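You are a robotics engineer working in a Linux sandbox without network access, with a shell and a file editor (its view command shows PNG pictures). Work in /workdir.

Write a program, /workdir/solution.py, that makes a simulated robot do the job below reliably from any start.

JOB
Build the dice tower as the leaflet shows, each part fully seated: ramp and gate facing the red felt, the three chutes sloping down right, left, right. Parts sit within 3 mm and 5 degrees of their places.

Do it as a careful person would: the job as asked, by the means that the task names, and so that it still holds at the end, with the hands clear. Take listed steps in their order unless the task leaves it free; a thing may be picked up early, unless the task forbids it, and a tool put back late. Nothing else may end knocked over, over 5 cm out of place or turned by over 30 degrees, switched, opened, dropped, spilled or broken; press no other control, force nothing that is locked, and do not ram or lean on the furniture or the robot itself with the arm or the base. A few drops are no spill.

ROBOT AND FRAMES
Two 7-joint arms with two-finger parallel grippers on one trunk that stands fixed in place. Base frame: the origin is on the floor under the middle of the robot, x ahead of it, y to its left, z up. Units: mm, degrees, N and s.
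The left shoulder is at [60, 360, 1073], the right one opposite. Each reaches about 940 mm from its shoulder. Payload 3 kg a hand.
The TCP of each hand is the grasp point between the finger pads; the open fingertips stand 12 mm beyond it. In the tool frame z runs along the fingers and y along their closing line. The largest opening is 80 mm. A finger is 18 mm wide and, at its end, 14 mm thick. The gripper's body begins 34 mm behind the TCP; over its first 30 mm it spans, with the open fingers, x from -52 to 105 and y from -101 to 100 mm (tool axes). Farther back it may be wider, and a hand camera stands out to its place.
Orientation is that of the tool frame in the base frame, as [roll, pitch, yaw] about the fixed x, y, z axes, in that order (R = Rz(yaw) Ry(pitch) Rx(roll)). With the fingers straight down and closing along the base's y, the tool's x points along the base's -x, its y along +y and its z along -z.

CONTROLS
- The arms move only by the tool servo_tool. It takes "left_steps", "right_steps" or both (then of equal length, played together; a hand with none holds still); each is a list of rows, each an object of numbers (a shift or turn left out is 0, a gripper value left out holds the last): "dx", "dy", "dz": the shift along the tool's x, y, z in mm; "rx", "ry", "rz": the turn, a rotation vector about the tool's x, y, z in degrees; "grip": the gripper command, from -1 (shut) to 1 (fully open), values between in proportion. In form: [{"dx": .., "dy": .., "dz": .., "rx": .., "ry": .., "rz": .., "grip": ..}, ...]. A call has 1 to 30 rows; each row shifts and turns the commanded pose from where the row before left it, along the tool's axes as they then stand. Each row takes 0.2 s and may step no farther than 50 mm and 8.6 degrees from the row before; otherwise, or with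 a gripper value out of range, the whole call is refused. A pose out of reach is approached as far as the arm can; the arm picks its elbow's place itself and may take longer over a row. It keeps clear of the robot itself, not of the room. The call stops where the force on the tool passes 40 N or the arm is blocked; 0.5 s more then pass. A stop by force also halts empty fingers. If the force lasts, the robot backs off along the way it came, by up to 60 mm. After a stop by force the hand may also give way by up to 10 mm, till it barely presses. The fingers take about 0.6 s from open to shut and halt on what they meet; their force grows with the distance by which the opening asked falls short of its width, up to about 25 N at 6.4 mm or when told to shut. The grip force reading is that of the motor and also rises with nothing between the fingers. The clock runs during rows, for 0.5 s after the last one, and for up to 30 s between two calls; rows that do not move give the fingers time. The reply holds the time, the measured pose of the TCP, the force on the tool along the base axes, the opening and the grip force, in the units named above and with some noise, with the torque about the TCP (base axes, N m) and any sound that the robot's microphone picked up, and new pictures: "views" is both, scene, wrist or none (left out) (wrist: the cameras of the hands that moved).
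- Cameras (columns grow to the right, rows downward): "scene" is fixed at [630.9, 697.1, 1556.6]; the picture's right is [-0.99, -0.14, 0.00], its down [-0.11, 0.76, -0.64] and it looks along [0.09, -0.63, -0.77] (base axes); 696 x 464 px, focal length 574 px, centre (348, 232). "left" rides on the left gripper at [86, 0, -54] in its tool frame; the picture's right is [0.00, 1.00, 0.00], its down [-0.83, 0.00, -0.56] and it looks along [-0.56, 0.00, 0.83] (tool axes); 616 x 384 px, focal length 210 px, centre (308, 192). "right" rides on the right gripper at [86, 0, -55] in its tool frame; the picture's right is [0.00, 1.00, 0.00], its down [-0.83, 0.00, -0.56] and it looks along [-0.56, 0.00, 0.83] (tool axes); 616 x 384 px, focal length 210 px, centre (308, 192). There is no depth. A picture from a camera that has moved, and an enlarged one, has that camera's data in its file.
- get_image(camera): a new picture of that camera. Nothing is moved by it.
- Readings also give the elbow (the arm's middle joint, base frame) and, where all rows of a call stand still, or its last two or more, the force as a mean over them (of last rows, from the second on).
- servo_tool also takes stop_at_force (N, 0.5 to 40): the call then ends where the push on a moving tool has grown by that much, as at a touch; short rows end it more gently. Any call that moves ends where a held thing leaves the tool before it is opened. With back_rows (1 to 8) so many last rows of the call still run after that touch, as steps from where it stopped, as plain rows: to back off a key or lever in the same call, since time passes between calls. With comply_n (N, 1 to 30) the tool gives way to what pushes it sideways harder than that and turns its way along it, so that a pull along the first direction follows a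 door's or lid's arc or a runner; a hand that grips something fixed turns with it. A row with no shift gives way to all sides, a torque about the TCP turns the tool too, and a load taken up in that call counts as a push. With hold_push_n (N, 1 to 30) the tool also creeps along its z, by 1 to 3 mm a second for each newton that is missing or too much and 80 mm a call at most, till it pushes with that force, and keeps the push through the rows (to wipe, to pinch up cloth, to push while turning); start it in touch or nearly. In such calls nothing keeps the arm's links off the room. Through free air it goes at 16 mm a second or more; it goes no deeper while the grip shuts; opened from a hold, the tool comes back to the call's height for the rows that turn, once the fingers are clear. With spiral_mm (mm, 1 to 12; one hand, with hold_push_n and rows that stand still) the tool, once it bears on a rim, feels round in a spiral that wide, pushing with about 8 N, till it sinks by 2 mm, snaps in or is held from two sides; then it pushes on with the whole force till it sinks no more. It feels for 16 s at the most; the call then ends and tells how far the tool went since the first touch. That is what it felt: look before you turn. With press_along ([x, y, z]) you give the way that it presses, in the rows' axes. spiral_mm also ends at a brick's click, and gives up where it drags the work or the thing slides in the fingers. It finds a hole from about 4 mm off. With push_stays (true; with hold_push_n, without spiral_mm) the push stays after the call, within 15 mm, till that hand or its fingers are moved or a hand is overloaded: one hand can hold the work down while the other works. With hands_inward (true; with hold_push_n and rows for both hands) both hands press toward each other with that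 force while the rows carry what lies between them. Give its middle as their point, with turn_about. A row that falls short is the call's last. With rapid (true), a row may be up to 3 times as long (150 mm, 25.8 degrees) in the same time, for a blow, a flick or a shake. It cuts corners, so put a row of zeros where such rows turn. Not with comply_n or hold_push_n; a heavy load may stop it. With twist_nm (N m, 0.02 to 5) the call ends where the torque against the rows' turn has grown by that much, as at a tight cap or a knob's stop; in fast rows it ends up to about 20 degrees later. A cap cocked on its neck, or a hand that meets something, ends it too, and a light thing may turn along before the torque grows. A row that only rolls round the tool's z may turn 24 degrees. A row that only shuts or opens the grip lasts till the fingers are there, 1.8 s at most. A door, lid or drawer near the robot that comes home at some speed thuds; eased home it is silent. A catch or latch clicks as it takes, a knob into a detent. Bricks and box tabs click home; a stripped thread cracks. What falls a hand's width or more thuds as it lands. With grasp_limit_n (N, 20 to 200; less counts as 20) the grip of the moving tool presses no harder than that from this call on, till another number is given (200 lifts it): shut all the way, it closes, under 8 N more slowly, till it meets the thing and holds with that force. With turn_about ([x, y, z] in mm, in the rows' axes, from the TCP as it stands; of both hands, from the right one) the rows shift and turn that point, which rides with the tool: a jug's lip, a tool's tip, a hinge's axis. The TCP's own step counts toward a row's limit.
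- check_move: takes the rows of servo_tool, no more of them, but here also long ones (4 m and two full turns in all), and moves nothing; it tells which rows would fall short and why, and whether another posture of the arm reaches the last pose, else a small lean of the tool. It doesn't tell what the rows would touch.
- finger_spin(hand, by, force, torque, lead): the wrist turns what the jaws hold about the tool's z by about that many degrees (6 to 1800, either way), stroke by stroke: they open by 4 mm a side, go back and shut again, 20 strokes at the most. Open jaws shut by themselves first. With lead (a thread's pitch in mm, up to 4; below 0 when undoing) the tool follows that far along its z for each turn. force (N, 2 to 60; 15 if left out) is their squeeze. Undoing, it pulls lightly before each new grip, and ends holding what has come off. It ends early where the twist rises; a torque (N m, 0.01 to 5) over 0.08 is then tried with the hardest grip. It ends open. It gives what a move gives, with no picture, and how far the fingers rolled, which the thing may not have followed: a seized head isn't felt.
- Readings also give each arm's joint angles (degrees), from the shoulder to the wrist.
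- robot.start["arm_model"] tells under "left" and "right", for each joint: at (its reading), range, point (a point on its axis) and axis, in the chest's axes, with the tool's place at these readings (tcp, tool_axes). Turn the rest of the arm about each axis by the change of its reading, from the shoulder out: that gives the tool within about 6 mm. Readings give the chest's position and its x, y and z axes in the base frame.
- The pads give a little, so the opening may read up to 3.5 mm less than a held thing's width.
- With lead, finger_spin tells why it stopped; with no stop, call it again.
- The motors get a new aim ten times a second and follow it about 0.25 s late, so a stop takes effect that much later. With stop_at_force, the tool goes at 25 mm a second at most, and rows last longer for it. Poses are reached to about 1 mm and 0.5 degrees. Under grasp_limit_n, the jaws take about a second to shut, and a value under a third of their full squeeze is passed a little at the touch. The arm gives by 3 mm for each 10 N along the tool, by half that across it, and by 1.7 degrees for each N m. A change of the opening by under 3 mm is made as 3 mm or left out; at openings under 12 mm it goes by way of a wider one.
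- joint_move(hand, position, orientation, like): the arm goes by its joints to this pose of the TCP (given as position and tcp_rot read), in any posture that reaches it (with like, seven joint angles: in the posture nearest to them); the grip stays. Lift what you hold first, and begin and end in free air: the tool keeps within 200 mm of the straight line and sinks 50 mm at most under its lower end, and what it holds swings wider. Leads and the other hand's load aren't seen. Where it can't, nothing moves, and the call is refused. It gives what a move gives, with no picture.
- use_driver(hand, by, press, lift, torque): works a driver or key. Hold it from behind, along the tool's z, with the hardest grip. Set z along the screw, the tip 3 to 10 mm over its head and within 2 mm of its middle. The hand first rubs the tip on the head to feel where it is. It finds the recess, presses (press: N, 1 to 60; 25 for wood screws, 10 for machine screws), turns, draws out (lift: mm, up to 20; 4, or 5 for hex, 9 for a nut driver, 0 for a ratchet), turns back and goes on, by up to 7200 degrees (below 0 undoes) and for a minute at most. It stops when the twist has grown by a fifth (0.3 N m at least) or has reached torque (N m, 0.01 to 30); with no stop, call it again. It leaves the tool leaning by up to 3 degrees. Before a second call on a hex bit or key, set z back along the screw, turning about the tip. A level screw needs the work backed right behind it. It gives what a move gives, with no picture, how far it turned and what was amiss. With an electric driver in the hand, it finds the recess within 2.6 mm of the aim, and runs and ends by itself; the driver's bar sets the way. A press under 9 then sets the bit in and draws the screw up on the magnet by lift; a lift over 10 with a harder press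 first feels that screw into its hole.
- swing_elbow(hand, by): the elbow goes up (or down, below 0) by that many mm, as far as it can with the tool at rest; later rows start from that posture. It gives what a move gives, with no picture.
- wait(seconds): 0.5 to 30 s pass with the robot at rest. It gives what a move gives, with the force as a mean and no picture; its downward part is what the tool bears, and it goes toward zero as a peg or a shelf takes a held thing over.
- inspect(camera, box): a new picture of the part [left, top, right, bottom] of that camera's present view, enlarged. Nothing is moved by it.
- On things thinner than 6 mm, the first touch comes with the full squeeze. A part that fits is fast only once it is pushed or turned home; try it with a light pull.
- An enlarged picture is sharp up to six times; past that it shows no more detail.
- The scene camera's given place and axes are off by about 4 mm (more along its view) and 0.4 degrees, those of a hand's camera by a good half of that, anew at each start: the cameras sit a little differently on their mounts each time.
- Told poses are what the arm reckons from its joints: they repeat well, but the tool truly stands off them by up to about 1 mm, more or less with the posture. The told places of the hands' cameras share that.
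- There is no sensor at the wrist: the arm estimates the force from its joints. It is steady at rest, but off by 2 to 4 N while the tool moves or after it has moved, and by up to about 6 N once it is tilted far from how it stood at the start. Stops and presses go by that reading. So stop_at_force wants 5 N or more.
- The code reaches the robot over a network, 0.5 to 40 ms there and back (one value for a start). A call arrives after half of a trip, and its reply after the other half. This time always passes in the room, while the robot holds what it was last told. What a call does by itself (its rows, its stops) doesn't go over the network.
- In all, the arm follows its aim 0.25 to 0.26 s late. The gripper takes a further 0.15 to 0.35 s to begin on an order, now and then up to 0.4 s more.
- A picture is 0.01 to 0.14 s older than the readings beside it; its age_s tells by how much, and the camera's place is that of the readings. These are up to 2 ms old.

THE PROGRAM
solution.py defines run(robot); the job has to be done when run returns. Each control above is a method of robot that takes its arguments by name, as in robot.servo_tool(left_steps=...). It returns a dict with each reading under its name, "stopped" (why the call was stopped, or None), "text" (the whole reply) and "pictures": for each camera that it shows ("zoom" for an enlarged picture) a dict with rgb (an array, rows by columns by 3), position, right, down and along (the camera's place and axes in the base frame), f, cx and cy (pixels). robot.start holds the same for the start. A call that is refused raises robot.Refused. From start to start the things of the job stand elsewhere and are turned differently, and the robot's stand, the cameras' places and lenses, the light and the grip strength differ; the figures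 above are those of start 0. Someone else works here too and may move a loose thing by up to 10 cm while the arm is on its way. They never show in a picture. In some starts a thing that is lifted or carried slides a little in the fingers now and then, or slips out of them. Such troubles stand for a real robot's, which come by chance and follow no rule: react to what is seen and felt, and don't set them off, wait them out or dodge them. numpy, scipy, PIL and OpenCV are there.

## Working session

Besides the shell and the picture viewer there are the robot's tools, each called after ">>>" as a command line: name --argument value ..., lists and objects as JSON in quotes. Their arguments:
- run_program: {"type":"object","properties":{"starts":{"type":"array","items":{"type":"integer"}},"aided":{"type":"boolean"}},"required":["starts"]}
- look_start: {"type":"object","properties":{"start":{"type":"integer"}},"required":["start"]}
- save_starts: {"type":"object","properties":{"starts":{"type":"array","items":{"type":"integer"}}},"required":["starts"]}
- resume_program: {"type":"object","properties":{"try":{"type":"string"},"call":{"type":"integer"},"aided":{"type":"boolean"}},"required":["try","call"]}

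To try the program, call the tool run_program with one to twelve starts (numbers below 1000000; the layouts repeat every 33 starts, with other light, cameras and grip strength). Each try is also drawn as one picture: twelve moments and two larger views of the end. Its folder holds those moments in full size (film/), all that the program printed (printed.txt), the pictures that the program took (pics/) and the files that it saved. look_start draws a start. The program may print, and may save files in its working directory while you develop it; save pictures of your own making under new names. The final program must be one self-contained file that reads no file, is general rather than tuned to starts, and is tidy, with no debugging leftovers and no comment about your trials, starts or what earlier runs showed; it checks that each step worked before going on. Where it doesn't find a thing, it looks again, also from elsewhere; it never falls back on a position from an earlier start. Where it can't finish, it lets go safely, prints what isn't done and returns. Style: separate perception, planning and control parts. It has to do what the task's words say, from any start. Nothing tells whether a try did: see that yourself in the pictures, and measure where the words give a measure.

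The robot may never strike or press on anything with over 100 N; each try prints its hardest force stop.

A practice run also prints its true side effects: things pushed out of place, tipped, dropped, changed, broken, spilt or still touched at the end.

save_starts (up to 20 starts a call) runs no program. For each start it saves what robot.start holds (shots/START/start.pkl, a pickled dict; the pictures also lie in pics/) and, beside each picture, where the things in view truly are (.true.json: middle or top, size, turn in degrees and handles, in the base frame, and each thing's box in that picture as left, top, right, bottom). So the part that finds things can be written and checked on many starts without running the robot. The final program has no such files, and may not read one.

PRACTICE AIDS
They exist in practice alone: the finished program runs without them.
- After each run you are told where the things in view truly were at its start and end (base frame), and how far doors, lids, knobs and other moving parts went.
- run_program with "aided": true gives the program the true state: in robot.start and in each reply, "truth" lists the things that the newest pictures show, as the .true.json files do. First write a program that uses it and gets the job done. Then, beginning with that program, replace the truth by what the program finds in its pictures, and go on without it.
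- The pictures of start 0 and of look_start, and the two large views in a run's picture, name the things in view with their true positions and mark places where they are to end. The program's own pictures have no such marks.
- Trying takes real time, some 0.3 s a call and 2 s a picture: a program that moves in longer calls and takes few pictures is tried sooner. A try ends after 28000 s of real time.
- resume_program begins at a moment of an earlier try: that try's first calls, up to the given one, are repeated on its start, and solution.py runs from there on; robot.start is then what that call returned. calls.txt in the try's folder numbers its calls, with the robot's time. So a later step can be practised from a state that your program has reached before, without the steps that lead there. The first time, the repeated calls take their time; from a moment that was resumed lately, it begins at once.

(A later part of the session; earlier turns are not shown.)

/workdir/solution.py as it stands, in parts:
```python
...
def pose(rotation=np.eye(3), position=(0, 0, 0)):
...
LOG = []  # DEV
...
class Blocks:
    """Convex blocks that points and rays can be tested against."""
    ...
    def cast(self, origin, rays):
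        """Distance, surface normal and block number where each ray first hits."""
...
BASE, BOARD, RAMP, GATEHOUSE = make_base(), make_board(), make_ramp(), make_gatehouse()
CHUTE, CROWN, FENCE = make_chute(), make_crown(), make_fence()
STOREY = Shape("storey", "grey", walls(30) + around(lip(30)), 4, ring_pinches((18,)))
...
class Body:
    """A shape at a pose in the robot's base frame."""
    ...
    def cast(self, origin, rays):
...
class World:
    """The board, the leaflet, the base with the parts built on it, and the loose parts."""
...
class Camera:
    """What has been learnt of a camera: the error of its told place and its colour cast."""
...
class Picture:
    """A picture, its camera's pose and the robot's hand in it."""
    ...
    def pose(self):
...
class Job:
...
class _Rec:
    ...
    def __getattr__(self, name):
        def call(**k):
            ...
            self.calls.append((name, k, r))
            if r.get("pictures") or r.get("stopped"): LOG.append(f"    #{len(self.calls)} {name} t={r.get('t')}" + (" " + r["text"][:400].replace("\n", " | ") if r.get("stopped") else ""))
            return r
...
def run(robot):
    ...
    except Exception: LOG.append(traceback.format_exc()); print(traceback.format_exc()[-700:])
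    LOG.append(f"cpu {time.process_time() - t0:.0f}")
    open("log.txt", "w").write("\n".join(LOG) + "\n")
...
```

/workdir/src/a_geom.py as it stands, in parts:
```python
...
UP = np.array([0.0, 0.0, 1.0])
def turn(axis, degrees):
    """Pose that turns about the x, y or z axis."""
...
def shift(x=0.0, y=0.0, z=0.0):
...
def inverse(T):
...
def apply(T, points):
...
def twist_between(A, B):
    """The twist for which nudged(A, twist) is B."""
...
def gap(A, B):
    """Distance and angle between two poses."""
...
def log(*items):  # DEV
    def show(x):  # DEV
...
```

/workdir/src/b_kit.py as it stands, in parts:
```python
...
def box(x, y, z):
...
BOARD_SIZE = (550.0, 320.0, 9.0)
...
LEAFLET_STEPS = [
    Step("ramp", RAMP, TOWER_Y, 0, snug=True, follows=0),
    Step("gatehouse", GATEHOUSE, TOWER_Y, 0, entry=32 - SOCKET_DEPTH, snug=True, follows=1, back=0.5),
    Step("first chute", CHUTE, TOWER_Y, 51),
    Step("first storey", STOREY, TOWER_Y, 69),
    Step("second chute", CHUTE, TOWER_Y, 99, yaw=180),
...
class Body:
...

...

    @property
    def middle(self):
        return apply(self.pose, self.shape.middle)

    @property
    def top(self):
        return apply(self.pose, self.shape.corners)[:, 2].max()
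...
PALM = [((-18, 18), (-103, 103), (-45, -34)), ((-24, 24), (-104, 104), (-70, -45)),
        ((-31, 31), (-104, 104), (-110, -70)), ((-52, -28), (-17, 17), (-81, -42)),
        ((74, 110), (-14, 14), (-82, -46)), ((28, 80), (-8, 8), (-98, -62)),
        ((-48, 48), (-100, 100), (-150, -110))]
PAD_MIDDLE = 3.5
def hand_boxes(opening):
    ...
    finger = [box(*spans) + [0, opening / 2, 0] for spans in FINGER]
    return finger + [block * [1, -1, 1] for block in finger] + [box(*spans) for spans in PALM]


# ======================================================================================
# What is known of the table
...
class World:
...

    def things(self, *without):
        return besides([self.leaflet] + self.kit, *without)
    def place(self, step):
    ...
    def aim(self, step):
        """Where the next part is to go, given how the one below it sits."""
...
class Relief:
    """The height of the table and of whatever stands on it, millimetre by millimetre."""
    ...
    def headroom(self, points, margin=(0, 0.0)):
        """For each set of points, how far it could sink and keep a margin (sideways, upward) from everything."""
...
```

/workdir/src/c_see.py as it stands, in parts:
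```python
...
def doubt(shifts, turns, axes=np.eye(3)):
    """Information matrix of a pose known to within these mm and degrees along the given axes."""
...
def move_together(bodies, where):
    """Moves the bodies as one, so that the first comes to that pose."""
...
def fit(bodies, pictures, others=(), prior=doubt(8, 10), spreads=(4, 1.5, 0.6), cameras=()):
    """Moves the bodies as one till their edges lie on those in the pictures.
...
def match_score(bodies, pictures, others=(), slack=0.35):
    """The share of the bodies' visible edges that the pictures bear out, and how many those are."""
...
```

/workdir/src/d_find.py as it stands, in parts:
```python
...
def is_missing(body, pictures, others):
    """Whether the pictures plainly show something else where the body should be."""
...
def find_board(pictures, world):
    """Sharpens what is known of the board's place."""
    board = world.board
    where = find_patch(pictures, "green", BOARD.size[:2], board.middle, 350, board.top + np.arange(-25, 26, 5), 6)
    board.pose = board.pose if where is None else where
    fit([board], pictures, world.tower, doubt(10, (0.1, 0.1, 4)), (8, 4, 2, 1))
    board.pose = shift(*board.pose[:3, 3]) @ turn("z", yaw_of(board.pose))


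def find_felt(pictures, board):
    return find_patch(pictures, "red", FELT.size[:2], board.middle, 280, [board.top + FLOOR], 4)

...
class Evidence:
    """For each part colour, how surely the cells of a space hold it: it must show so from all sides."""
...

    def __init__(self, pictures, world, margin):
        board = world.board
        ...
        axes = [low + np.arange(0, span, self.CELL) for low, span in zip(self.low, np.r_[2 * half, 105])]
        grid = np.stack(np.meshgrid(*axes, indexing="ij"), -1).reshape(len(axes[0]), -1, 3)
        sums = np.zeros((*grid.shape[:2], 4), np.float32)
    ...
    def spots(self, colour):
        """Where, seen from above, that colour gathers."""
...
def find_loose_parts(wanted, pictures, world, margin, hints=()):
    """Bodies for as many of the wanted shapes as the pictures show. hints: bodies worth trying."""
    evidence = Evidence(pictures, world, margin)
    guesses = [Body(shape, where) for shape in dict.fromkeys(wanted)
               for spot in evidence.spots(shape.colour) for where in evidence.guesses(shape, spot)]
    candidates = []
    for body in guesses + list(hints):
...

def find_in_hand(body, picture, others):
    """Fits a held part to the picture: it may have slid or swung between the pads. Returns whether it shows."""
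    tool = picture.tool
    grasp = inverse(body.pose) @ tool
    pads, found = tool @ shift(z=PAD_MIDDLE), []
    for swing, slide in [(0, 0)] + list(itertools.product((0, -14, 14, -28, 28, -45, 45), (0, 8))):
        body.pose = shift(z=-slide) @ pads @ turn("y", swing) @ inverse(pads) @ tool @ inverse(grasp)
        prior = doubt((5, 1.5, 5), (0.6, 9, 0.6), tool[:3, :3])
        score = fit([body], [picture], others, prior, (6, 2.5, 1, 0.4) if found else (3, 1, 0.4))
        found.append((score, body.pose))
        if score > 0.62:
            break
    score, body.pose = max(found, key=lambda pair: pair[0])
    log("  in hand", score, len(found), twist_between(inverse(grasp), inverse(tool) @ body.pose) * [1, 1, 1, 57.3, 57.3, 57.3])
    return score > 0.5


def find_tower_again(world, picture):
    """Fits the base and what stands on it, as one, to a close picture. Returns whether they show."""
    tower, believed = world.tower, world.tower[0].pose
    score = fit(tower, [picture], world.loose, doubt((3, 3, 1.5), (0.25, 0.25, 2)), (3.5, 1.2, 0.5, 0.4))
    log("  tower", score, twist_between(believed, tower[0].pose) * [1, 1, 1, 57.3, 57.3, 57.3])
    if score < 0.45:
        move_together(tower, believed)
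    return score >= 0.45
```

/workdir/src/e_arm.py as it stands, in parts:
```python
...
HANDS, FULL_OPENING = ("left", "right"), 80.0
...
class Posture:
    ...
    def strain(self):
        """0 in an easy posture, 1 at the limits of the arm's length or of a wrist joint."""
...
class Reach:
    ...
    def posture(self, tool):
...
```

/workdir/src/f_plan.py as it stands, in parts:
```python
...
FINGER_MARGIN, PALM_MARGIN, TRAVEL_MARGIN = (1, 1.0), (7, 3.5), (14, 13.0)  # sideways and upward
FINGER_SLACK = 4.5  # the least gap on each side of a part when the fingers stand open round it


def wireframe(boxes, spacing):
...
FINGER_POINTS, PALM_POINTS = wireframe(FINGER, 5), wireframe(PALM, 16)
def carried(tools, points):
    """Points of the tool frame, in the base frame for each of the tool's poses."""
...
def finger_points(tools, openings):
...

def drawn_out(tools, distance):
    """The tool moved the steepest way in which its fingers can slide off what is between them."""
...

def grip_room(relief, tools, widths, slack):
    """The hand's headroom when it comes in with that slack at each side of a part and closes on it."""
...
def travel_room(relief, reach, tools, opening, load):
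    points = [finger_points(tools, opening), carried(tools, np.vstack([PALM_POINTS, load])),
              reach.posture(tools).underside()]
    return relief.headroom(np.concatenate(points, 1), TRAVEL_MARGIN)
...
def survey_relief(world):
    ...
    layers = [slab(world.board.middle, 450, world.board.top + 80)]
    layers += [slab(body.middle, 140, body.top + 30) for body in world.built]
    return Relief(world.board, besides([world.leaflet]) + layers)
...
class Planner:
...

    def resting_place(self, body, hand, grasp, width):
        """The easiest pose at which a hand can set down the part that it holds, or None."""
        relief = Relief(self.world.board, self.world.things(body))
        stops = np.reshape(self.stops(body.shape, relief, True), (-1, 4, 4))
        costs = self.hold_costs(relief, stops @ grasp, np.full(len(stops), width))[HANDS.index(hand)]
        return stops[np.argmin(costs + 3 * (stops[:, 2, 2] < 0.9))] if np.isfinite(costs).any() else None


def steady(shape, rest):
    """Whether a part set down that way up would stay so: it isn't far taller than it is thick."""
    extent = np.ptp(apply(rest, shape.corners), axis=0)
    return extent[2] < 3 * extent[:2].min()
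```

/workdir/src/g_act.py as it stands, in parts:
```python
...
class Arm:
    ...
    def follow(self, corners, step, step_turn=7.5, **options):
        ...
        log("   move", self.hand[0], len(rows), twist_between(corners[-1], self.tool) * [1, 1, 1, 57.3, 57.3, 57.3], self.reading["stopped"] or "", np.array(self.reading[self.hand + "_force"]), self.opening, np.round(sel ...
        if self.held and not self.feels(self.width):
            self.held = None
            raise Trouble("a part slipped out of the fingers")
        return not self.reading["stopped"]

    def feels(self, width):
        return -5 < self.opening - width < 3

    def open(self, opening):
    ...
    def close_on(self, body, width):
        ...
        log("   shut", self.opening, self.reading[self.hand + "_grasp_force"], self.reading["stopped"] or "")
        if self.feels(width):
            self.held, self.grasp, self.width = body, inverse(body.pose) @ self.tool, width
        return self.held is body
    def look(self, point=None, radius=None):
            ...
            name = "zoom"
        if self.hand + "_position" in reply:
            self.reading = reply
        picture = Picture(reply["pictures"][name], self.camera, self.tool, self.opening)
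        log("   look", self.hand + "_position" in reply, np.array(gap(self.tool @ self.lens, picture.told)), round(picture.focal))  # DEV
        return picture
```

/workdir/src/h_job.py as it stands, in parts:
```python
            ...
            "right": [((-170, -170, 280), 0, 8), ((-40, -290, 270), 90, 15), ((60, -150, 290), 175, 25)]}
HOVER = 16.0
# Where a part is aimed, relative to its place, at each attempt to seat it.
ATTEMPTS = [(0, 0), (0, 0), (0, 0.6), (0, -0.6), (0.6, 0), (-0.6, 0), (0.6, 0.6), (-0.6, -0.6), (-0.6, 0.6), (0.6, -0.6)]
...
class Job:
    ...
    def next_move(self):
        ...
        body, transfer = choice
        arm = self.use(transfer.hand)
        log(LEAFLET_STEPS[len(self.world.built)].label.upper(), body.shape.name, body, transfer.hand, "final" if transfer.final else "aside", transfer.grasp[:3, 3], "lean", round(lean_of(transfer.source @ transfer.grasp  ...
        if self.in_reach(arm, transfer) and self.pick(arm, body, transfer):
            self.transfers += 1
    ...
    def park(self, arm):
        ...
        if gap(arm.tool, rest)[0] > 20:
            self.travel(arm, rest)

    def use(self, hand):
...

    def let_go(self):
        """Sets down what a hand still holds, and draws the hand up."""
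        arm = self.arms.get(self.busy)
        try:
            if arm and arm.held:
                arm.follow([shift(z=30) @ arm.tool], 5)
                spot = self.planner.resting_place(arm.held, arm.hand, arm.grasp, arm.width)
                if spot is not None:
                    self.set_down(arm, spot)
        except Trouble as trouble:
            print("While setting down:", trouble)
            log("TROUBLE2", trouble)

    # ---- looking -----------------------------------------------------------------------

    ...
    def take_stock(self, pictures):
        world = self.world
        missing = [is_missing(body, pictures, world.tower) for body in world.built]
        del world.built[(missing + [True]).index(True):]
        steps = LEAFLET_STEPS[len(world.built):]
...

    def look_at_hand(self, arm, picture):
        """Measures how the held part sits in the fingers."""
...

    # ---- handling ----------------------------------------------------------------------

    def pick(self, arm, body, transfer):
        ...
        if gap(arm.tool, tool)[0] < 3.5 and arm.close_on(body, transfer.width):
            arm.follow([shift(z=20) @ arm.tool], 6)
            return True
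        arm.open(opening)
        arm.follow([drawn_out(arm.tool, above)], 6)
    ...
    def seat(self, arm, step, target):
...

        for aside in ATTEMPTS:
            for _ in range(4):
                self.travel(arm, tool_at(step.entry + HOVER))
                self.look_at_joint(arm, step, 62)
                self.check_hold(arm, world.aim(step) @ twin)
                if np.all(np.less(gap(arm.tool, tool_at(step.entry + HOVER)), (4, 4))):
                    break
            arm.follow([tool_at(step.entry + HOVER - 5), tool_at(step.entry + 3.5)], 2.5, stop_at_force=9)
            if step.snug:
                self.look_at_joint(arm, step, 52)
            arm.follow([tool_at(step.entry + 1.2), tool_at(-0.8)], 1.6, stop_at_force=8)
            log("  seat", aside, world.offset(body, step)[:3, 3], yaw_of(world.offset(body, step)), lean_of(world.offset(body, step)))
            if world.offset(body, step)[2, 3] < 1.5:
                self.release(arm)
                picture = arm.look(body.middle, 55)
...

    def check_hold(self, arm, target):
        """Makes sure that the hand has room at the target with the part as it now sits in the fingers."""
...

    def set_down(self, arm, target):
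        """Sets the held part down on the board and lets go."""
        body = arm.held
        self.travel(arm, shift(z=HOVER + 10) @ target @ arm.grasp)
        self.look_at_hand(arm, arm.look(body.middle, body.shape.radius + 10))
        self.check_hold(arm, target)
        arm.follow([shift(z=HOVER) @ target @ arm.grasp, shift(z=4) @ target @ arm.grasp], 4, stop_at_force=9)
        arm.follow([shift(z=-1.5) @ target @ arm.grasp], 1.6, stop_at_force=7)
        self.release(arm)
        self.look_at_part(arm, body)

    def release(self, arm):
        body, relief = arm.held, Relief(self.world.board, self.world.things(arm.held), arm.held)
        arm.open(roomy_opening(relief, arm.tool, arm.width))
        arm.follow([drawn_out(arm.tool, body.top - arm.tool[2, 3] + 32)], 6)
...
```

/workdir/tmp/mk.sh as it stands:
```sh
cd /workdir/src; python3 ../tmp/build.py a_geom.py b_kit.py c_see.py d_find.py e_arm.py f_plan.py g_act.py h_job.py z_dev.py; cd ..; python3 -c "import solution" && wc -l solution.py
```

View /workdir/tmp/m.png

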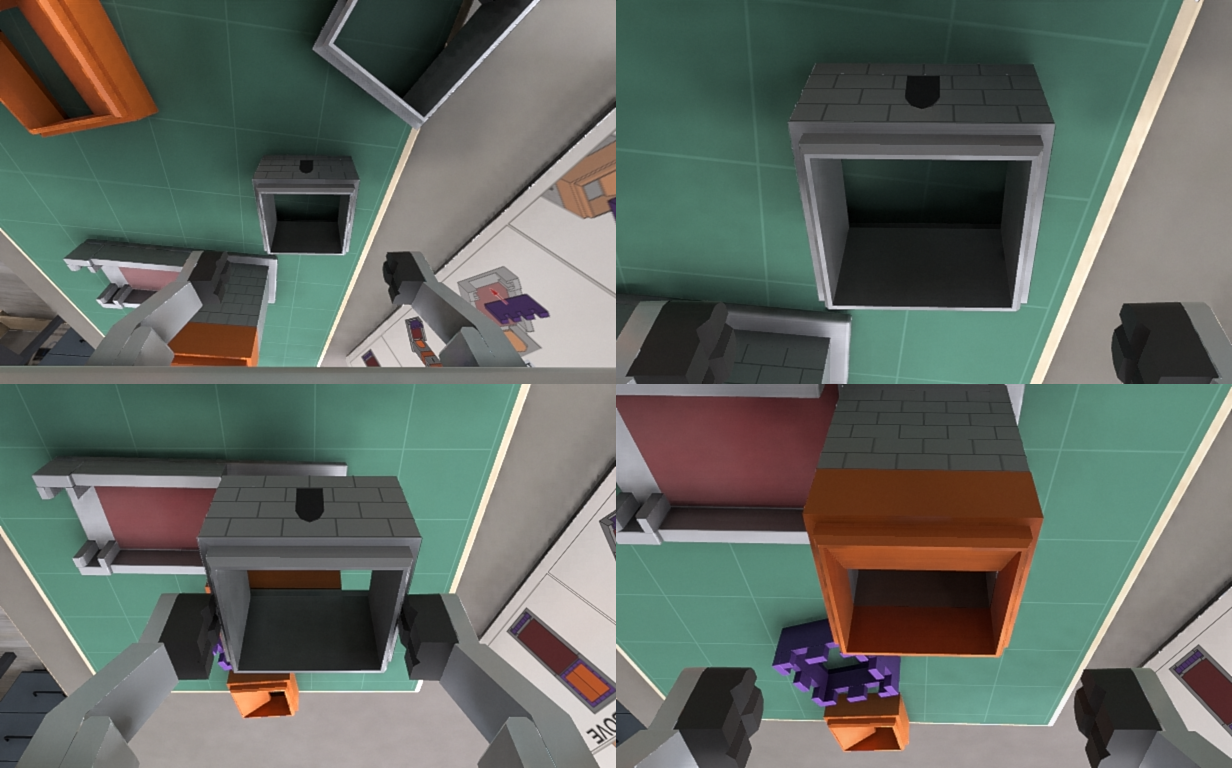

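```bash
cd /workdir; grep "^   move l" runs/011*/log.txt | awk '{s=$0; sub(/.*\[/,"[",s); printf "%s ", s} END{print ""}' | cut -c1-2400; python3 - <<'E'
import pickle
st,calls=pickle.load(open('runs/011_start3/calls.pkl','rb'))
print(st['arm_model']['left']['range'])
for n,k,r in calls:
    if n=='check_move' and 'every row' not in r['text']: print(r['text'][:600]); break
for i,(n,k,r) in enumerate(calls):
    if r.get('stopped') : print(i, r['text'][-500:])
print([ (i,r['text'][r['text'].find('sound'):][:80]) for i,(n,k,r) in enumerate(calls) if 'sound' in r['text']])
print(calls[200][2].keys())
E
```

```text
[2 -14 4 130 1 63 5] [4 16 6 113 -1 59 11] [-1 28 12 99 -24 58 -68] [-5 33 22 98 -40 33 -128] [28 23 -1 114 -14 30 38] [5 -31 -16 146 -9 65 -5] [31 37 4 106 11 41 -119] [32 42 3 104 12 38 -120] [32 40 4 105 12 39 -119] [26 53 -8 73 20 52 -80] [26 54 -7 73 21 52 -80] [25 54 -7 73 21 50 -80] [25 51 -7 74 20 54 -79] [22 63 -15 58 15 62 -75] [21 67 -14 58 15 56 -75] [22 64 -14 60 15 57 -75] [31 53 -14 69 13 59 -72] [31 51 -14 68 12 62 -72] [42 52 0 77 1 51 -108] [42 54 0 77 1 49 -108] [42 55 0 76 0 49 -108] [42 52 0 77 0 50 -108] [42 48 0 78 0 54 -108] [41 18 -34 113 13 60 1] [29 28 -24 101 -5 54 -79] [21 31 -8 101 -15 26 -144] [65 29 -39 114 19 31 16] [42 -46 -47 145 -33 73 16] [156 -71 -130 66 -52 56 2] [157 -75 -132 64 -55 52 2] [156 -73 -131 66 -55 53 2] [164 -81 -102 74 -86 75 57] [164 -84 -100 73 -90 77 58] [164 -86 -99 73 -92 77 57] [163 -82 -97 73 -89 80 57] [136 -83 -101 96 -87 88 -21] [137 -85 -105 95 -90 84 -20] [137 -84 -104 96 -89 85 -20] [163 -84 -96 73 -90 81 -123] [163 -84 -97 74 -91 80 -123] [163 -85 -97 74 -91 79 -123] [163 -82 -95 74 -89 81 -124] [69 -76 -58 141 -56 98 37] [69 -76 -58 142 -56 98 36] [122 -65 -92 108 -61 86 47] [132 -68 -97 96 -79 92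 -44] [138 -73 -97 96 -97 71 -113] [142 -77 -91 108 -92 79 71] [74 -84 -57 141 -60 105 40] [74 -84 -57 141 -60 104 40] [122 -73 -87 108 -67 93 50] [132 -73 -92 95 -84 97 -44] [138 -78 -93 96 -101 75 -114] [142 -82 -89 109 -96 83 71] [73 -81 -58 140 -58 103 40] [73 -81 -58 140 -58 103 39] [122 -71 -89 108 -66 90 50] [132 -72 -93 95 -83 96 -45] [138 -76 -94 96 -100 74 -113] [142 -81 -90 108 -95 82 71] [142 -81 -90 108 -95 82 71] [117 -81 -80 112 -71 101 52] [126 -78 -85 101 -88 103 -44] [131 -81 -87 103 -104 80 -114] [135 -80 -86 115 -94 84 72] [74 -83 -57 140 -60 105 40] [74 -83 -57 140 -60 105 40] [129 -69 -86 105 -62 93 55] [138 -70 -90 93 -80 100 -40] [146 -75 -91 91 -98 80 -110] [152 -80 -86 102 -94 88 74] [152 -80 -86 102 -94 88 74] [130 -80 -78 90 -75 108 43] [140 -76 -86 76 -90 106 -56] [143 -81 -86 80 -102 81 -125] [143 -80 -84 98 -92 87 61] [74 -83 -58 141 -60 104 40] [74 -83 -58 141 -60 104 40] [110 -69 -78 119 -60 95 51] [119 -72 -82 109 -80 103 -41] [126 -76 -83 110 -98 82 -111] [133 -80 -80 121 -90 89 75] [133 -80 -80 121 -90 89 74] [135 -79 -78 96 -72 105 55] [144 -76 -85 82 -88 108 -45] [151 -78 -88 82 -101 83 -116] [155 -80 -85 94 -94 89 69] [73 -82 -57 141 -60 103 40] [73 -82 -57 141
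[[-164.0, 164.0], [-99.0, 99.0], [-164.0, 164.0], [6.0, 174.0], [-164.0, 164.0], [-33.0, 179.0], [-209.0, 119.0]]
left hand would fall short: row 1, 2, 3 (row 1: joint 1 at its end (1 is at the shoulder); short by 186.0 mm and 24.0 degrees; another posture of the arm reaches the last pose)
200 .5, -53.2]
right_force: [1.4, -1.9, -0.2]
right_moment: [0.26, 0.07, -0.04]
right_grip_width: 0.0
right_grasp_force: 19.2
right_joint angles: [-14.3, 61.1, 52.9, 80.7, -59.2, 65.7, -76.3]
right_elbow: [367.9, -370.9, 1182.0]
right joints allow a turn about the tool's z of: [240.0, -130.0]
chest position: [0.1, -0.0, 1073.0]
chest axes: [[1.0, 0.0, 0.0], [0.0, 1.0, -0.0001], [0.0, 0.0001, 1.0]]
stopped in row 7 (right hand): the held thing left the tool; the commanded pose is now the measured one
237  [0.09, 0.02, -0.15]
right_grip_width: 55.6
right_grasp_force: 25.9
right_joint angles: [-116.9, -50.7, 135.3, 110.0, 63.1, 50.4, -140.9]
right_elbow: [239.1, -135.0, 1227.8]
right joints allow a turn about the tool's z of: [260.0, -80.0]
chest position: [0.1, -0.1, 1073.0]
chest axes: [[1.0, 0.0, 0.0], [0.0, 1.0, 0.0], [0.0, 0.0, 1.0]]
stopped in row 5 (right hand): the force on the tool changed by as much as was asked; the commanded pose now lies on the row's line, as far along as the tool got
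[]
dict_keys(['stopped', 'text', 't', 'left_position', 'left_tcp_rot', 'left_force', 'left_moment', 'left_grip_width', 'left_grasp_force', 'left_joint angles', 'left_elbow', 'right_position', 'right_tcp_rot', 'right_force', 'right_moment', 'right_grip_width', 'right_grasp_force', 'right_joint angles', 'right_elbow', "right joints allow a turn about the tool's z of", 'chest position', 'chest axes', 'stopped in row 7 (right hand)', 'pictures'])
```

```bash
cd /workdir; cat > src/z_dev.py <<'E'
#--


import pickle, time, traceback
_run, _init = run, Job.__init__
_JOB = []
def _keep(self, robot):
    _JOB[:] = [self]; _init(self, robot)
Job.__init__ = _keep
def _snap():
    j = _JOB[0]; w = j.world
    b = lambda x: None if x is None else (getattr(x.shape, "name", None) or x.shape.blocks, x.pose.copy(), x.lead)
    return dict(board=b(w.board), base=b(w.base), leaflet=b(w.leaflet), built=[b(x) for x in w.built], loose=[b(x) for x in w.loose],
                arms={h: dict(tool=a.tool, opening=a.opening, grasp=a.grasp, width=a.width, held=w.loose.index(a.held) if a.held in w.loose else None,
                              mount=a.camera.mount.copy(), cast=a.camera.cast.copy(), table=a.camera.table.copy()) for h, a in j.arms.items()})
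class _Rec:
    def __init__(self, robot):
        self._r, self.start, self.Refused, self.calls, self.snaps = robot, robot.start, robot.Refused, [], {}
    def __getattr__(self, name):
        def call(**k):
            try: r = getattr(self._r, name)(**k)
            except self.Refused as e:
                LOG.append(f"REFUSED {name} {e}"); raise
            if r.get("pictures"): self.snaps[len(self.calls)] = _snap(); LOG.append(f"    #{len(self.calls)} {name}")
            if r.get("truth"): LOG.append("    #truth " + str([(t["name"], t.get("middle"), t.get("turn")) for t in r["truth"]])[:1500])
            for key in r:
                if "sound" in key or "hear" in key: LOG.append(f"  SOUND {key} {r[key]}")
            self.calls.append((name, k, r))
            return r
        return call
def run(robot):
    rec = _Rec(robot); t0 = time.process_time()
    try: _run(rec)
    except Exception: LOG.append(traceback.format_exc()); print(traceback.format_exc()[-700:])
    LOG.append(f"cpu {time.process_time() - t0:.0f}")
    open("log.txt", "w").write("\n".join(LOG) + "\n")
    pickle.dump((robot.start, rec.calls, rec.snaps), open("calls.pkl", "wb"))
E
bash tmp/mk.sh; mkdir -p tmp/rp; cat > tmp/replay.py <<'E'
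import sys,pickle,os,glob
sys.path.insert(0,'/workdir')
import solution
d=pickle.load(open(glob.glob(f'/workdir/runs/{sys.argv[1]}*/calls.pkl')[0],'rb'))
class Fake:
    start=d[0]
    class Refused(Exception): pass
    i=0
    def __getattr__(s,name):
        def call(**k):
            n,_,r=d[1][s.i]; s.i+=1
            assert n==name,(s.i,n,name)
            return r
        return call
os.chdir('/workdir/tmp/rp'); solution.run(Fake())
E
time python3 tmp/replay.py 011; cp tmp/rp/calls.pkl tmp/rp/log.txt runs/011_start3/
cat >> tmp/dev.py <<'E'

_cache={}
def rec(run):
    if run not in _cache:
        _cache.clear(); _cache[run]=pickle.load(open(glob.glob(f'/workdir/runs/{run}*/calls.pkl')[0],'rb'))
    return _cache[run]
SH={s.name:s for s in (BASE,BOARD,RAMP,GATEHOUSE,CHUTE,STOREY,CROWN,FENCE)}
def state(run,i):
    """world, picture, arm-dict as they were when picture i was taken"""
    st,calls,snaps=rec(run); s=snaps[i]
    def b(x):
        if x is None: return None
        y=Body(SH[x[0]] if isinstance(x[0],str) else Blocks(x[0]),x[1].copy()); y.lead=x[2]; return y
    w=World(b(s['board'])); w.base=b(s['base']); w.leaflet=b(s['leaflet']); w.built=[b(x) for x in s['built']]; w.loose=[b(x) for x in s['loose']]
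    a=s['arms'].get(calls[i][1]['camera'])
    if a: a=dict(a,held=None if a['held'] is None else w.loose[a['held']])
    return w,pic(run,i),a
def pic(run,i,like=None):
    st,calls,snaps=rec(run); h=calls[i][1]['camera']; c=Camera(); data=list(calls[i][2]['pictures'].values())[0]
    if h=='scene': return Picture(data,c)
    a=snaps[i]['arms'][h]; m=snaps[like or i]['arms'][h]; c.mount,c.cast,c.table=m['mount'],m['cast'],m['table']
    return Picture(data,c,a['tool'],a['opening'])
E
grep -n "#\|tower\|TROUBLE\|stock\|^[A-Z]" runs/011*/log.txt | sed -n '60,125p' | cut -c1-80
```

```text
1826 solution.py
Looking again: the base is not where it was
Looking again: the second storey doesn't show in its place
Looking again: a part slipped out of the fingers
Looking again: the base is not where it was
Looking again: the base is not in sight
Looking again: the base is not in sight
Looking again: the base is not in sight
Looking again: the base is not in sight
Looking again: the base is not in sight
Looking again: the base is not in sight
Looking again: the base is not in sight
Looking again: the base is not in sight
Looking again: the base is not in sight
Looking again: the base is not in sight
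Not done: second chute, second storey, third chute, crown, fence
198:    #120 inspect
206:    #125 inspect
209:  tower 0.53 [-0.19 -0.3 -0.44 0.12 0.01 -0.07]
214:    #130 inspect
216:  tower 0.52 [-0.22 0.19 0.23 0.07 -0.05 0.35]
218:SECOND CHUTE chute [686.8 243.4 761.5 y-162.6 l0.3] left final [0.0 0.61 16.
220:    #134 get_image
222:    #135 inspect
230:    #140 inspect
233:  tower 0.55 [0.5 -0.14 -0.26 -0.13 0.03 -0.27]
238:    #145 inspect
240:  tower 0.46 [-0.14 -0.41 -0.2 0.01 0.14 -0.11]
242:SECOND STOREY storey [606.0 -135.4 767.2 y29.6 l1.0] left final [0.0 -0.61 2
244:SECOND STOREY storey [606.0 -135.4 767.2 y29.6 l1.0] left final [0.0 0.0 21.
246:SECOND STOREY storey [606.0 -135.4 767.2 y29.6 l1.0] left final [0.0 0.0 21.
248:SECOND STOREY storey [606.0 -135.4 767.2 y29.6 l1.0] left final [0.0 0.0 21.
250:SECOND STOREY storey [606.0 -135.4 767.2 y29.6 l1.0] left final [0.0 -0.61 2
252:SECOND STOREY storey [606.0 -135.4 767.2 y29.6 l1.0] left final [0.0 -0.61 2
255:SECOND STOREY storey [606.0 -135.4 767.2 y29.6 l1.0] right final [0.0 -0.61 
257:    #157 get_image
259:    #158 inspect
267:    #164 inspect
270:  tower 0.53 [-0.1 0.35 -0.39 0.07 0.24 -0.13]
275:    #169 inspect
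277:  tower 0.45 [0.07 0.13 -0.52 -0.01 0.03 0.03]
278:TROUBLE the second storey doesn't show in its place
281:    #173 get_image
284:    #175 get_image
287:    #177 get_image
292:    #182 get_image
295:    #184 get_image
298:    #186 get_image
301:    #189 get_image
306:stock 4 3 [703.9 27.8 760.6 y-90.1 l0.3]
308:SECOND CHUTE chute [727.7 -171.6 761.0 y8.0 l1.3] right final [0.0 0.61 16.4
310:    #195 get_image
312:    #196 inspect
320:TROUBLE a part slipped out of the fingers
323:    #204 get_image
326:    #206 get_image
329:    #208 get_image
334:    #212 get_image
337:    #214 get_image
340:    #216 get_image
343:    #218 get_image
348:stock 4 3 [703.9 27.8 760.4 y-90.1 l0.2]
350:SECOND CHUTE chute [724.7 -122.9 775.4 y27.3 l28.0] right final [0.0 0.61 16
352:    #224 get_image
354:    #225 inspect
364:    #232 inspect
367:  tower 0.08 [2.47 1.69 0.87 -0.0 -0.02 0.6]
368:TROUBLE the base is not where it was
371:    #235 inspect
377:    #240 inspect
383:    #244 get_image
386:    #246 get_image
389:    #248 get_image
394:    #252 get_image
397:    #254 get_image
400:    #256 get_image
403:    #258 get_image
405:TROUBLE the base is not in sight
408:    #261 get_image
411:    #263 get_image
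414:    #265 get_image
417:    #267 get_image
real	1m14.963s
user	1m15.175s
sys	0m0.984s
```

```bash
cd /workdir; cat > tmp/u1.py <<'E'
from dev import *
from d_find import *
ims=[]
for i in (125,145,164,169):
    w,p,a=state('011',i)
    if a['held']: find_in_hand(a['held'],p,w.tower)
    t=w.tower
    sc=fit(t,[p],w.loose,doubt((3,3,1.5),(.25,.25,2)),(3.5,1.2,.5,.4))
    print(i,sc,[(b.shape.name,np.round(match_score([b],[p],w.kit),2)) for b in t])
    ims.append(overlay(t,p,w.loose,1.2))
sheet(ims,2)
E
cd tmp; python3 u1.py
```

```text
125 0.5296387890145927 [('chute', array([  0.62, 168.5 ])), ('gatehouse', array([ 0.33, 80.6 ])), ('ramp', array([ 0.5, 63. ])), ('base', array([ 0.72, 13.7 ]))]
145 0.4583856213399176 [('storey', array([ 0.46, 80.85])), ('chute', array([ 0.46, 77.  ])), ('gatehouse', array([ 0.37, 84.  ])), ('ramp', array([0., 0.])), ('base', array([ 0.55, 76.4 ]))]
164 0.5267300248151834 [('chute', array([  0.66, 137.95])), ('storey', array([ 0.57, 54.  ])), ('chute', array([ 0.45, 58.  ])), ('gatehouse', array([ 0.33, 84.  ])), ('ramp', array([0., 0.])), ('base', array([ 0.54, 63.  ]))]
169 0.44513680692921326 [('chute', array([  0.48, 135.85])), ('storey', array([ 0.57, 60.35])), ('chute', array([ 0.38, 76.  ])), ('gatehouse', array([ 0.33, 84.  ])), ('ramp', array([0., 0.])), ('base', array([ 0.62, 11.  ]))]
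```

View /workdir/tmp/m.png

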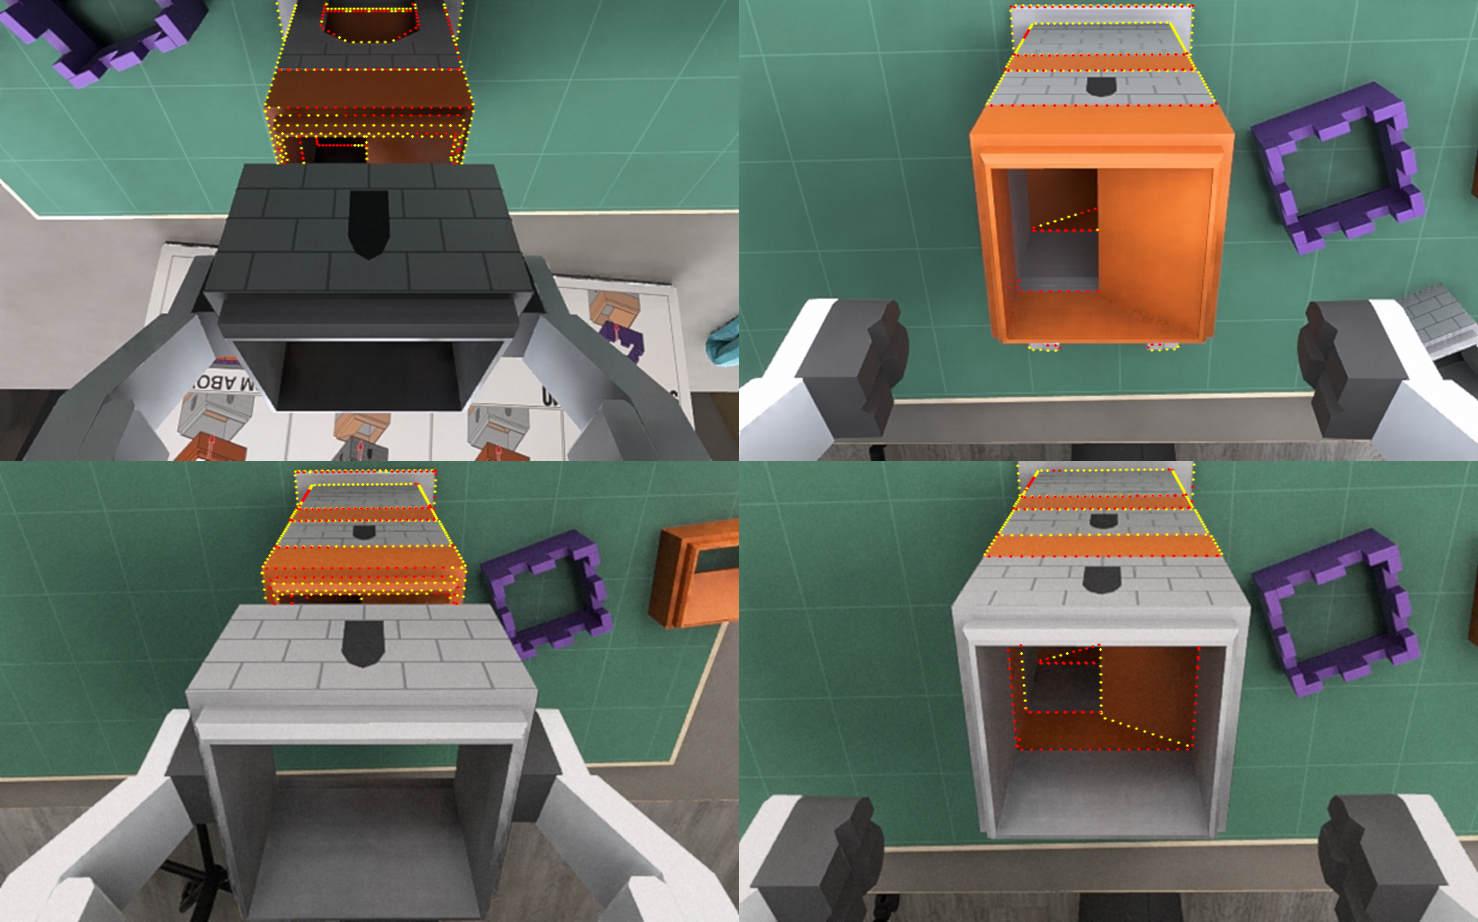

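```bash
cd /workdir; cat > tmp/ed.py <<'E'
def sub(path, old, new, count=1):
    p='/workdir/src/'+path; s=open(p).read()
    assert s.count(old)>=1, (path, old[:70])
    assert count!=1 or s.count(old)==1, ('many', path, old[:70])
    open(p,'w').write(s.replace(old,new))
def between(path, start, end, new):
    p='/workdir/src/'+path; s=open(p).read()
    i=s.index(start); j=s.index(end,i+1) if end else len(s)
    open(p,'w').write(s[:i]+new+s[j:])
E
cd tmp; python3 - <<'E'
from ed import *
# ---- perception
between('d_find.py','''    def __init__(self, pictures, world, margin):''','''        grid = np.stack(np.meshgrid(*axes''','''    def __init__(self, pictures, world, middle, half, top):
        self.relief, self.level = Relief(world.board, world.tower), world.board.top
        self.low = np.r_[middle[:2] - half, self.level - 15]
        axes = [np.arange(low, high, self.CELL) for low, high in zip(self.low, np.r_[middle[:2] + half, top])]
''')
sub('d_find.py','''    evidence = Evidence(pictures, world, margin)
    guesses = [Body(shape, where) for shape in dict.fromkeys(wanted)
               for spot in evidence.spots(shape.colour) for where in evidence.guesses(shape, spot)]
''','''    board = world.board
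    spaces = [(board.middle, np.abs(board.pose[:2, :3]) @ BOARD_SIZE / 2 + margin, board.top + 90)]
    spaces += [(body.middle, 85, world.height + 70) for body in world.built[1:2]]
    guesses = []
    for space in spaces:
        evidence = Evidence(pictures, world, *space)
        guesses += [Body(shape, where) for shape in dict.fromkeys(wanted)
                    for spot in evidence.spots(shape.colour) for where in evidence.guesses(shape, spot)]
''')
sub('b_kit.py','''    def things(self, *without):''','''    @property
    def height(self):
        return max(body.top for body in self.tower)

    def things(self, *without):''')
between('d_find.py','def find_in_hand',None,'''def find_in_hand(body, picture, others):
    """Fits a held part to the picture: it may have slid or swung between the pads. Returns whether it shows."""
    tool, believed = picture.tool, body.pose
    pads, found = tool @ shift(z=PAD_MIDDLE), []
    down = tool[:3, 3] - drawn_out(tool, 1)[:3, 3]
    for swing, slide in [(0, 0)] + list(itertools.product((0, -14, 14, -28, 28, -45, 45), (0, 9, 18, 26))):
        body.pose = pads @ turn("y", swing) @ inverse(pads) @ shift(*slide * down) @ believed
        prior = doubt((5, 1.5, 5), (0.6, 9, 0.6), tool[:3, :3])
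        score = fit([body], [picture], others, prior, (5, 2.5, 1, 0.4) if found else (3, 1, 0.4))
        found.append((score, body.pose))
        if score > 0.62:
            break
    score, body.pose = max(found, key=lambda pair: pair[0])
    log("  in hand", score, len(found), twist_between(inverse(tool) @ believed, inverse(tool) @ body.pose) * [1, 1, 1, 57.3, 57.3, 57.3])
    if score < 0.48:
        body.pose = believed
    return score >= 0.48


def find_tower_again(world, picture):
    """Fits the base and what stands on it, as one, to a close picture. Returns whether they show."""
    tower, believed = world.tower, world.tower[0].pose
    fit(tower, [picture], world.loose, doubt((3, 3, 1), (0.2, 0.2, 2)), (3.5, 1.2, 0.5, 0.4))
    score = match_score(tower, [picture], world.loose, 0.7)[0]
    log("  tower", score, twist_between(believed, tower[0].pose) * [1, 1, 1, 57.3, 57.3, 57.3])
    if score < 0.4:
        move_together(tower, believed)
    return score >= 0.4
''')
# drawn_out belongs with the hand
s=open('/workdir/src/f_plan.py').read()
i=s.index('def drawn_out'); j=s.index('def grip_room')
dr=s[i:j]; open('/workdir/src/f_plan.py','w').write(s[:i]+s[j:])
sub('b_kit.py','''    return finger + [block * [1, -1, 1] for block in finger] + [box(*spans) for spans in PALM]


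''','''    return finger + [block * [1, -1, 1] for block in finger] + [box(*spans) for spans in PALM]


'''+dr)
# ---- planning
sub('f_plan.py','''FINGER_SLACK = 4.5  # the least gap on each side of a part when the fingers stand open round it
''','''FINGER_SLACK = 4.5  # the least gap on each side of a part when the fingers stand open round it
SAG = 20.0  # how far a carried part can slide down and still hang in the fingers
''')
sub('f_plan.py','''    points = [finger_points(tools, opening), carried(tools, np.vstack([PALM_POINTS, load])),
''','''    points = [finger_points(tools, opening), carried(tools, PALM_POINTS), carried(tools, load) - SAG * UP,
''')
sub('f_plan.py','''    layers += [slab(body.middle, 140, body.top + 30) for body in world.built]''','''    layers += [slab(body.middle, 140, body.top + 45) for body in world.built]''')
# ---- arm
sub('g_act.py','''        if self.held and not self.feels(self.width):
            self.held = None
            raise Trouble("a part slipped out of the fingers")
        return not self.reading["stopped"]

    def feels(self, width):
        return -5 < self.opening - width < 3
''','''        if self.held and self.opening < self.width / 2:
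            self.held = None
            raise Trouble("a part slipped out of the fingers")
        return not self.reading["stopped"]

    def raise_elbow(self):
        """The elbow wanders as the arm works; the planning counts on it being up."""
        if abs(self.joints[2]) > 25:
            before = self.joints  # DEV
            self.reading = self.robot.swing_elbow(hand=self.hand, by=300)
            log("   elbow", before.round(), self.joints.round(), self.reading["stopped"] or "")

    def reset_joints(self):
        """Goes back to the kind of posture that the arm started in, the tool ending where it is."""
        if np.abs(self.joints[[0, 2]]).max() > 30:
            before = self.joints  # DEV
            self.reading = self.robot.joint_move(
                hand=self.hand, position=self.reading[self.hand + "_position"],
                orientation=self.reading[self.hand + "_tcp_rot"], like=self.robot.start[self.hand + "_joint angles"])
            log("   reset", before.round(), self.joints.round(), self.reading["stopped"] or "")
''')
sub('g_act.py','''        if self.feels(width):
''','''        if -4 < self.opening - width < 2.5:
''')
sub('g_act.py','''    @property
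    def load(self):''','''    @property
    def joints(self):
        return np.array(self.reading[self.hand + "_joint angles"])

    @property
    def load(self):''')
sub('g_act.py','''        if self.hand + "_position" in reply:
            self.reading = reply
''','')
sub('g_act.py','''        log("   look", self.hand + "_position" in reply, np.array(gap(self.tool @ self.lens, picture.told)), round(picture.focal))  # DEV
        return picture''','''        return picture''')
sub('g_act.py','''        picture = Picture(reply["pictures"][name], self.camera, self.tool, self.opening)
        return picture''','''        return Picture(reply["pictures"][name], self.camera, self.tool, self.opening)''')
# ---- job
sub('h_job.py','HOVER = 16.0\n','HOVER = SAG + 14\n')
sub('h_job.py','''        arm = self.use(transfer.hand)
        log(''','''        arm = self.use(transfer.hand)
        arm.raise_elbow()
        log(''')
sub('h_job.py','''            self.travel(arm, rest)
''','''            arm.raise_elbow()
            self.travel(arm, rest)
            arm.reset_joints()
''')
sub('h_job.py','''        missing = [is_missing(body, pictures, world.tower) for body in world.built]
''','''        coming = [Body(step.shape, world.place(step)) for step in LEAFLET_STEPS[len(world.built):][:1]]
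        missing = [is_missing(body, pictures, world.tower + coming) for body in world.built]
''')
between('h_job.py','    def let_go(self):','    # ---- looking','''    def let_go(self):
        """Sets down what a hand still holds, and draws the hand up."""
        arm = self.arms.get(self.busy)
        try:
            if arm and arm.held:
                arm.follow([shift(z=30) @ arm.tool], 5)
                self.set_down(arm, self.planner.resting_place(arm.held, arm.hand, arm.grasp, arm.width))
        except Trouble as trouble:
            print("While setting down:", trouble)
            log("TROUBLE2", trouble)

''')
between('h_job.py','    def look_at_hand(self','    # ---- handling','''    def look_at_hand(self, arm, picture=None):
        """Measures how the held part sits in the fingers. Returns whether it could be made out."""
        picture = picture or arm.look(arm.held.middle - SAG / 2 * UP, arm.held.shape.radius + 12)
        seen = find_in_hand(arm.held, picture, self.world.tower)
        arm.grasp = inverse(arm.held.pose) @ arm.tool
        return seen

    def look_at_joint(self, arm, step, radius):
        """Measures the held part and the place for it in one picture."""
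        picture = arm.look((arm.held.middle + self.world.place(step)[:3, 3]) / 2, radius)
        if not self.look_at_hand(arm, picture):
            raise Trouble("the held %s can't be made out" % arm.held.shape.name)
        if not find_tower_again(self.world, picture):
            raise Trouble("the base is not where it was")

''')
sub('h_job.py','''            arm.follow([shift(z=20) @ arm.tool], 6)
            return True
''','''            arm.follow([shift(z=HOVER) @ arm.tool], 6)
            if not self.look_at_hand(arm):
                raise Trouble("the held %s can't be made out" % body.shape.name)
            return True
''')
between('h_job.py','''        for aside in ATTEMPTS:''','''            log("  seat"''','''        for aside in ATTEMPTS:
            for _ in range(4):
                self.travel(arm, tool_at(step.entry + HOVER))
                self.look_at_joint(arm, step, 66)
                self.check_hold(arm, world.aim(step) @ twin)
                if np.all(np.less(gap(arm.tool, tool_at(step.entry + HOVER)), (8, 6))):
                    break
            arm.follow([tool_at(step.entry + 12), tool_at(step.entry + 4)], 4, stop_at_force=9)
            self.look_at_joint(arm, step, 52)
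            if np.any(np.greater(gap(arm.tool, tool_at(step.entry + 4)), (3, 3))):
                arm.follow([shift(z=HOVER) @ arm.tool], 5)
                continue
            arm.follow([tool_at(step.entry + 1.2), tool_at(-0.8)], 1.6, stop_at_force=8)
''')
between('h_job.py','''    def set_down(self''','''    def release(''','''    def set_down(self, arm, target):
        """Sets the held part down on the board and lets go."""
        body = arm.held
        self.travel(arm, shift(z=HOVER) @ target @ arm.grasp)
        self.look_at_hand(arm)
        if not self.has_room(arm, target):
            target = self.planner.resting_place(body, arm.hand, arm.grasp, arm.width)
            self.travel(arm, shift(z=HOVER) @ target @ arm.grasp)
        if arm.follow([shift(z=12) @ target @ arm.grasp, shift(z=4) @ target @ arm.grasp], 4, stop_at_force=9):
            arm.follow([shift(z=-1.5) @ target @ arm.grasp], 1.6, stop_at_force=7)
        self.release(arm)
        self.look_at_part(arm, body)

''')
between('h_job.py','''    def check_hold(self''','''    def set_down(''','''    def has_room(self, arm, target):
        """Whether the hand has room at the target with the part as it now sits in the fingers."""
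        relief = Relief(self.world.board, self.world.things(arm.held), Body(arm.held.shape, target))
        tool = (target @ arm.grasp)[None]
        return grip_room(relief, tool, np.array([arm.width]), 3)[0] > -4 and arm.reach.posture(tool).strain[0] < 1.15

''')
sub('h_job.py','''                self.check_hold(arm, world.aim(step) @ twin)
''','''                if not self.has_room(arm, world.aim(step) @ twin):
                    raise Trouble("the %s has shifted too far in the fingers" % body.shape.name)
''')
between('f_plan.py','''    def resting_place(self''','''def steady(''','''    def resting_place(self, body, hand, grasp, width):
        """The easiest pose at which a hand can set down the part that it holds; failing all, as it hangs."""
        relief = Relief(self.world.board, self.world.things(body))
        places = self.free_spots(relief, body.shape.radius) or [body.middle]
        hanging = [shift(*(place - body.middle)) @ body.pose for place in places]
        hanging = [shift(z=-relief.headroom(apply(where, body.shape.feet))) @ where for where in hanging]
        stops = np.array(hanging + self.stops(body.shape, relief, True))
        costs = self.hold_costs(relief, stops @ grasp, np.full(len(stops), width))[HANDS.index(hand)]
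        return stops[np.argmin(costs + 3 * (stops[:, 2, 2] < 0.9) + 20 * (np.arange(len(stops)) < len(hanging)))]


''')
E
cd ..; bash tmp/mk.sh
```

```text
1861 solution.py
```

>>> run_program --starts '[3]'

```text
start 3: the program ran to its end; ended at 381 s after 212 calls; force stops 0; side effects: none; picture: runs/012_start3/film.png
truly, at the start (base frame, mm): dice tower base middle [715.0, 72.0, 760.0], turned -89.0 degrees; dice ramp middle [574.0, 225.0, 765.0], turned -117.0 degrees; gatehouse middle [818.0, -41.0, 777.0], turned -95.0 degrees; dice chute middle [686.0, 244.0, 761.0], turned -162.0 degrees; tower storey middle [813.0, 184.0, 767.0], turned -82.0 degrees; dice chute middle [728.0, -172.0, 761.0], turned 8.0 degrees; tower storey middle [841.0, 281.0, 767.0], turned -115.0 degrees; dice chute middle [565.0, -11.0, 761.0], turned -144.0 degrees; tower crown middle [716.0, -75.0, 762.0], turned 112.0 degrees; dice fence middle [684.0, 304.0, 763.0], turned 179.0 degrees; dice tower work board middle [717.0, 72.0, 744.0], turned -89.0 degrees
truly, at the end (base frame, mm): dice tower base middle [715.0, 72.0, 760.0], turned -89.0 degrees; dice ramp middle [763.0, 74.0, 770.0], turned -89.0 degrees; gatehouse middle [763.0, 74.0, 782.0], turned -89.0 degrees; dice chute middle [763.0, 73.0, 817.0], turned -89.0 degrees; tower storey middle [763.0, 74.0, 841.0], turned 2.0 degrees; dice chute middle [763.0, 73.0, 913.0], turned -89.0 degrees; tower storey middle [763.0, 74.0, 889.0], turned -89.0 degrees; dice chute middle [763.0, 74.0, 865.0], turned 92.0 degrees; tower crown middle [764.0, 73.0, 932.0], turned 1.0 degrees; dice fence middle [642.0, 71.0, 768.0], turned -89.0 degrees
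```

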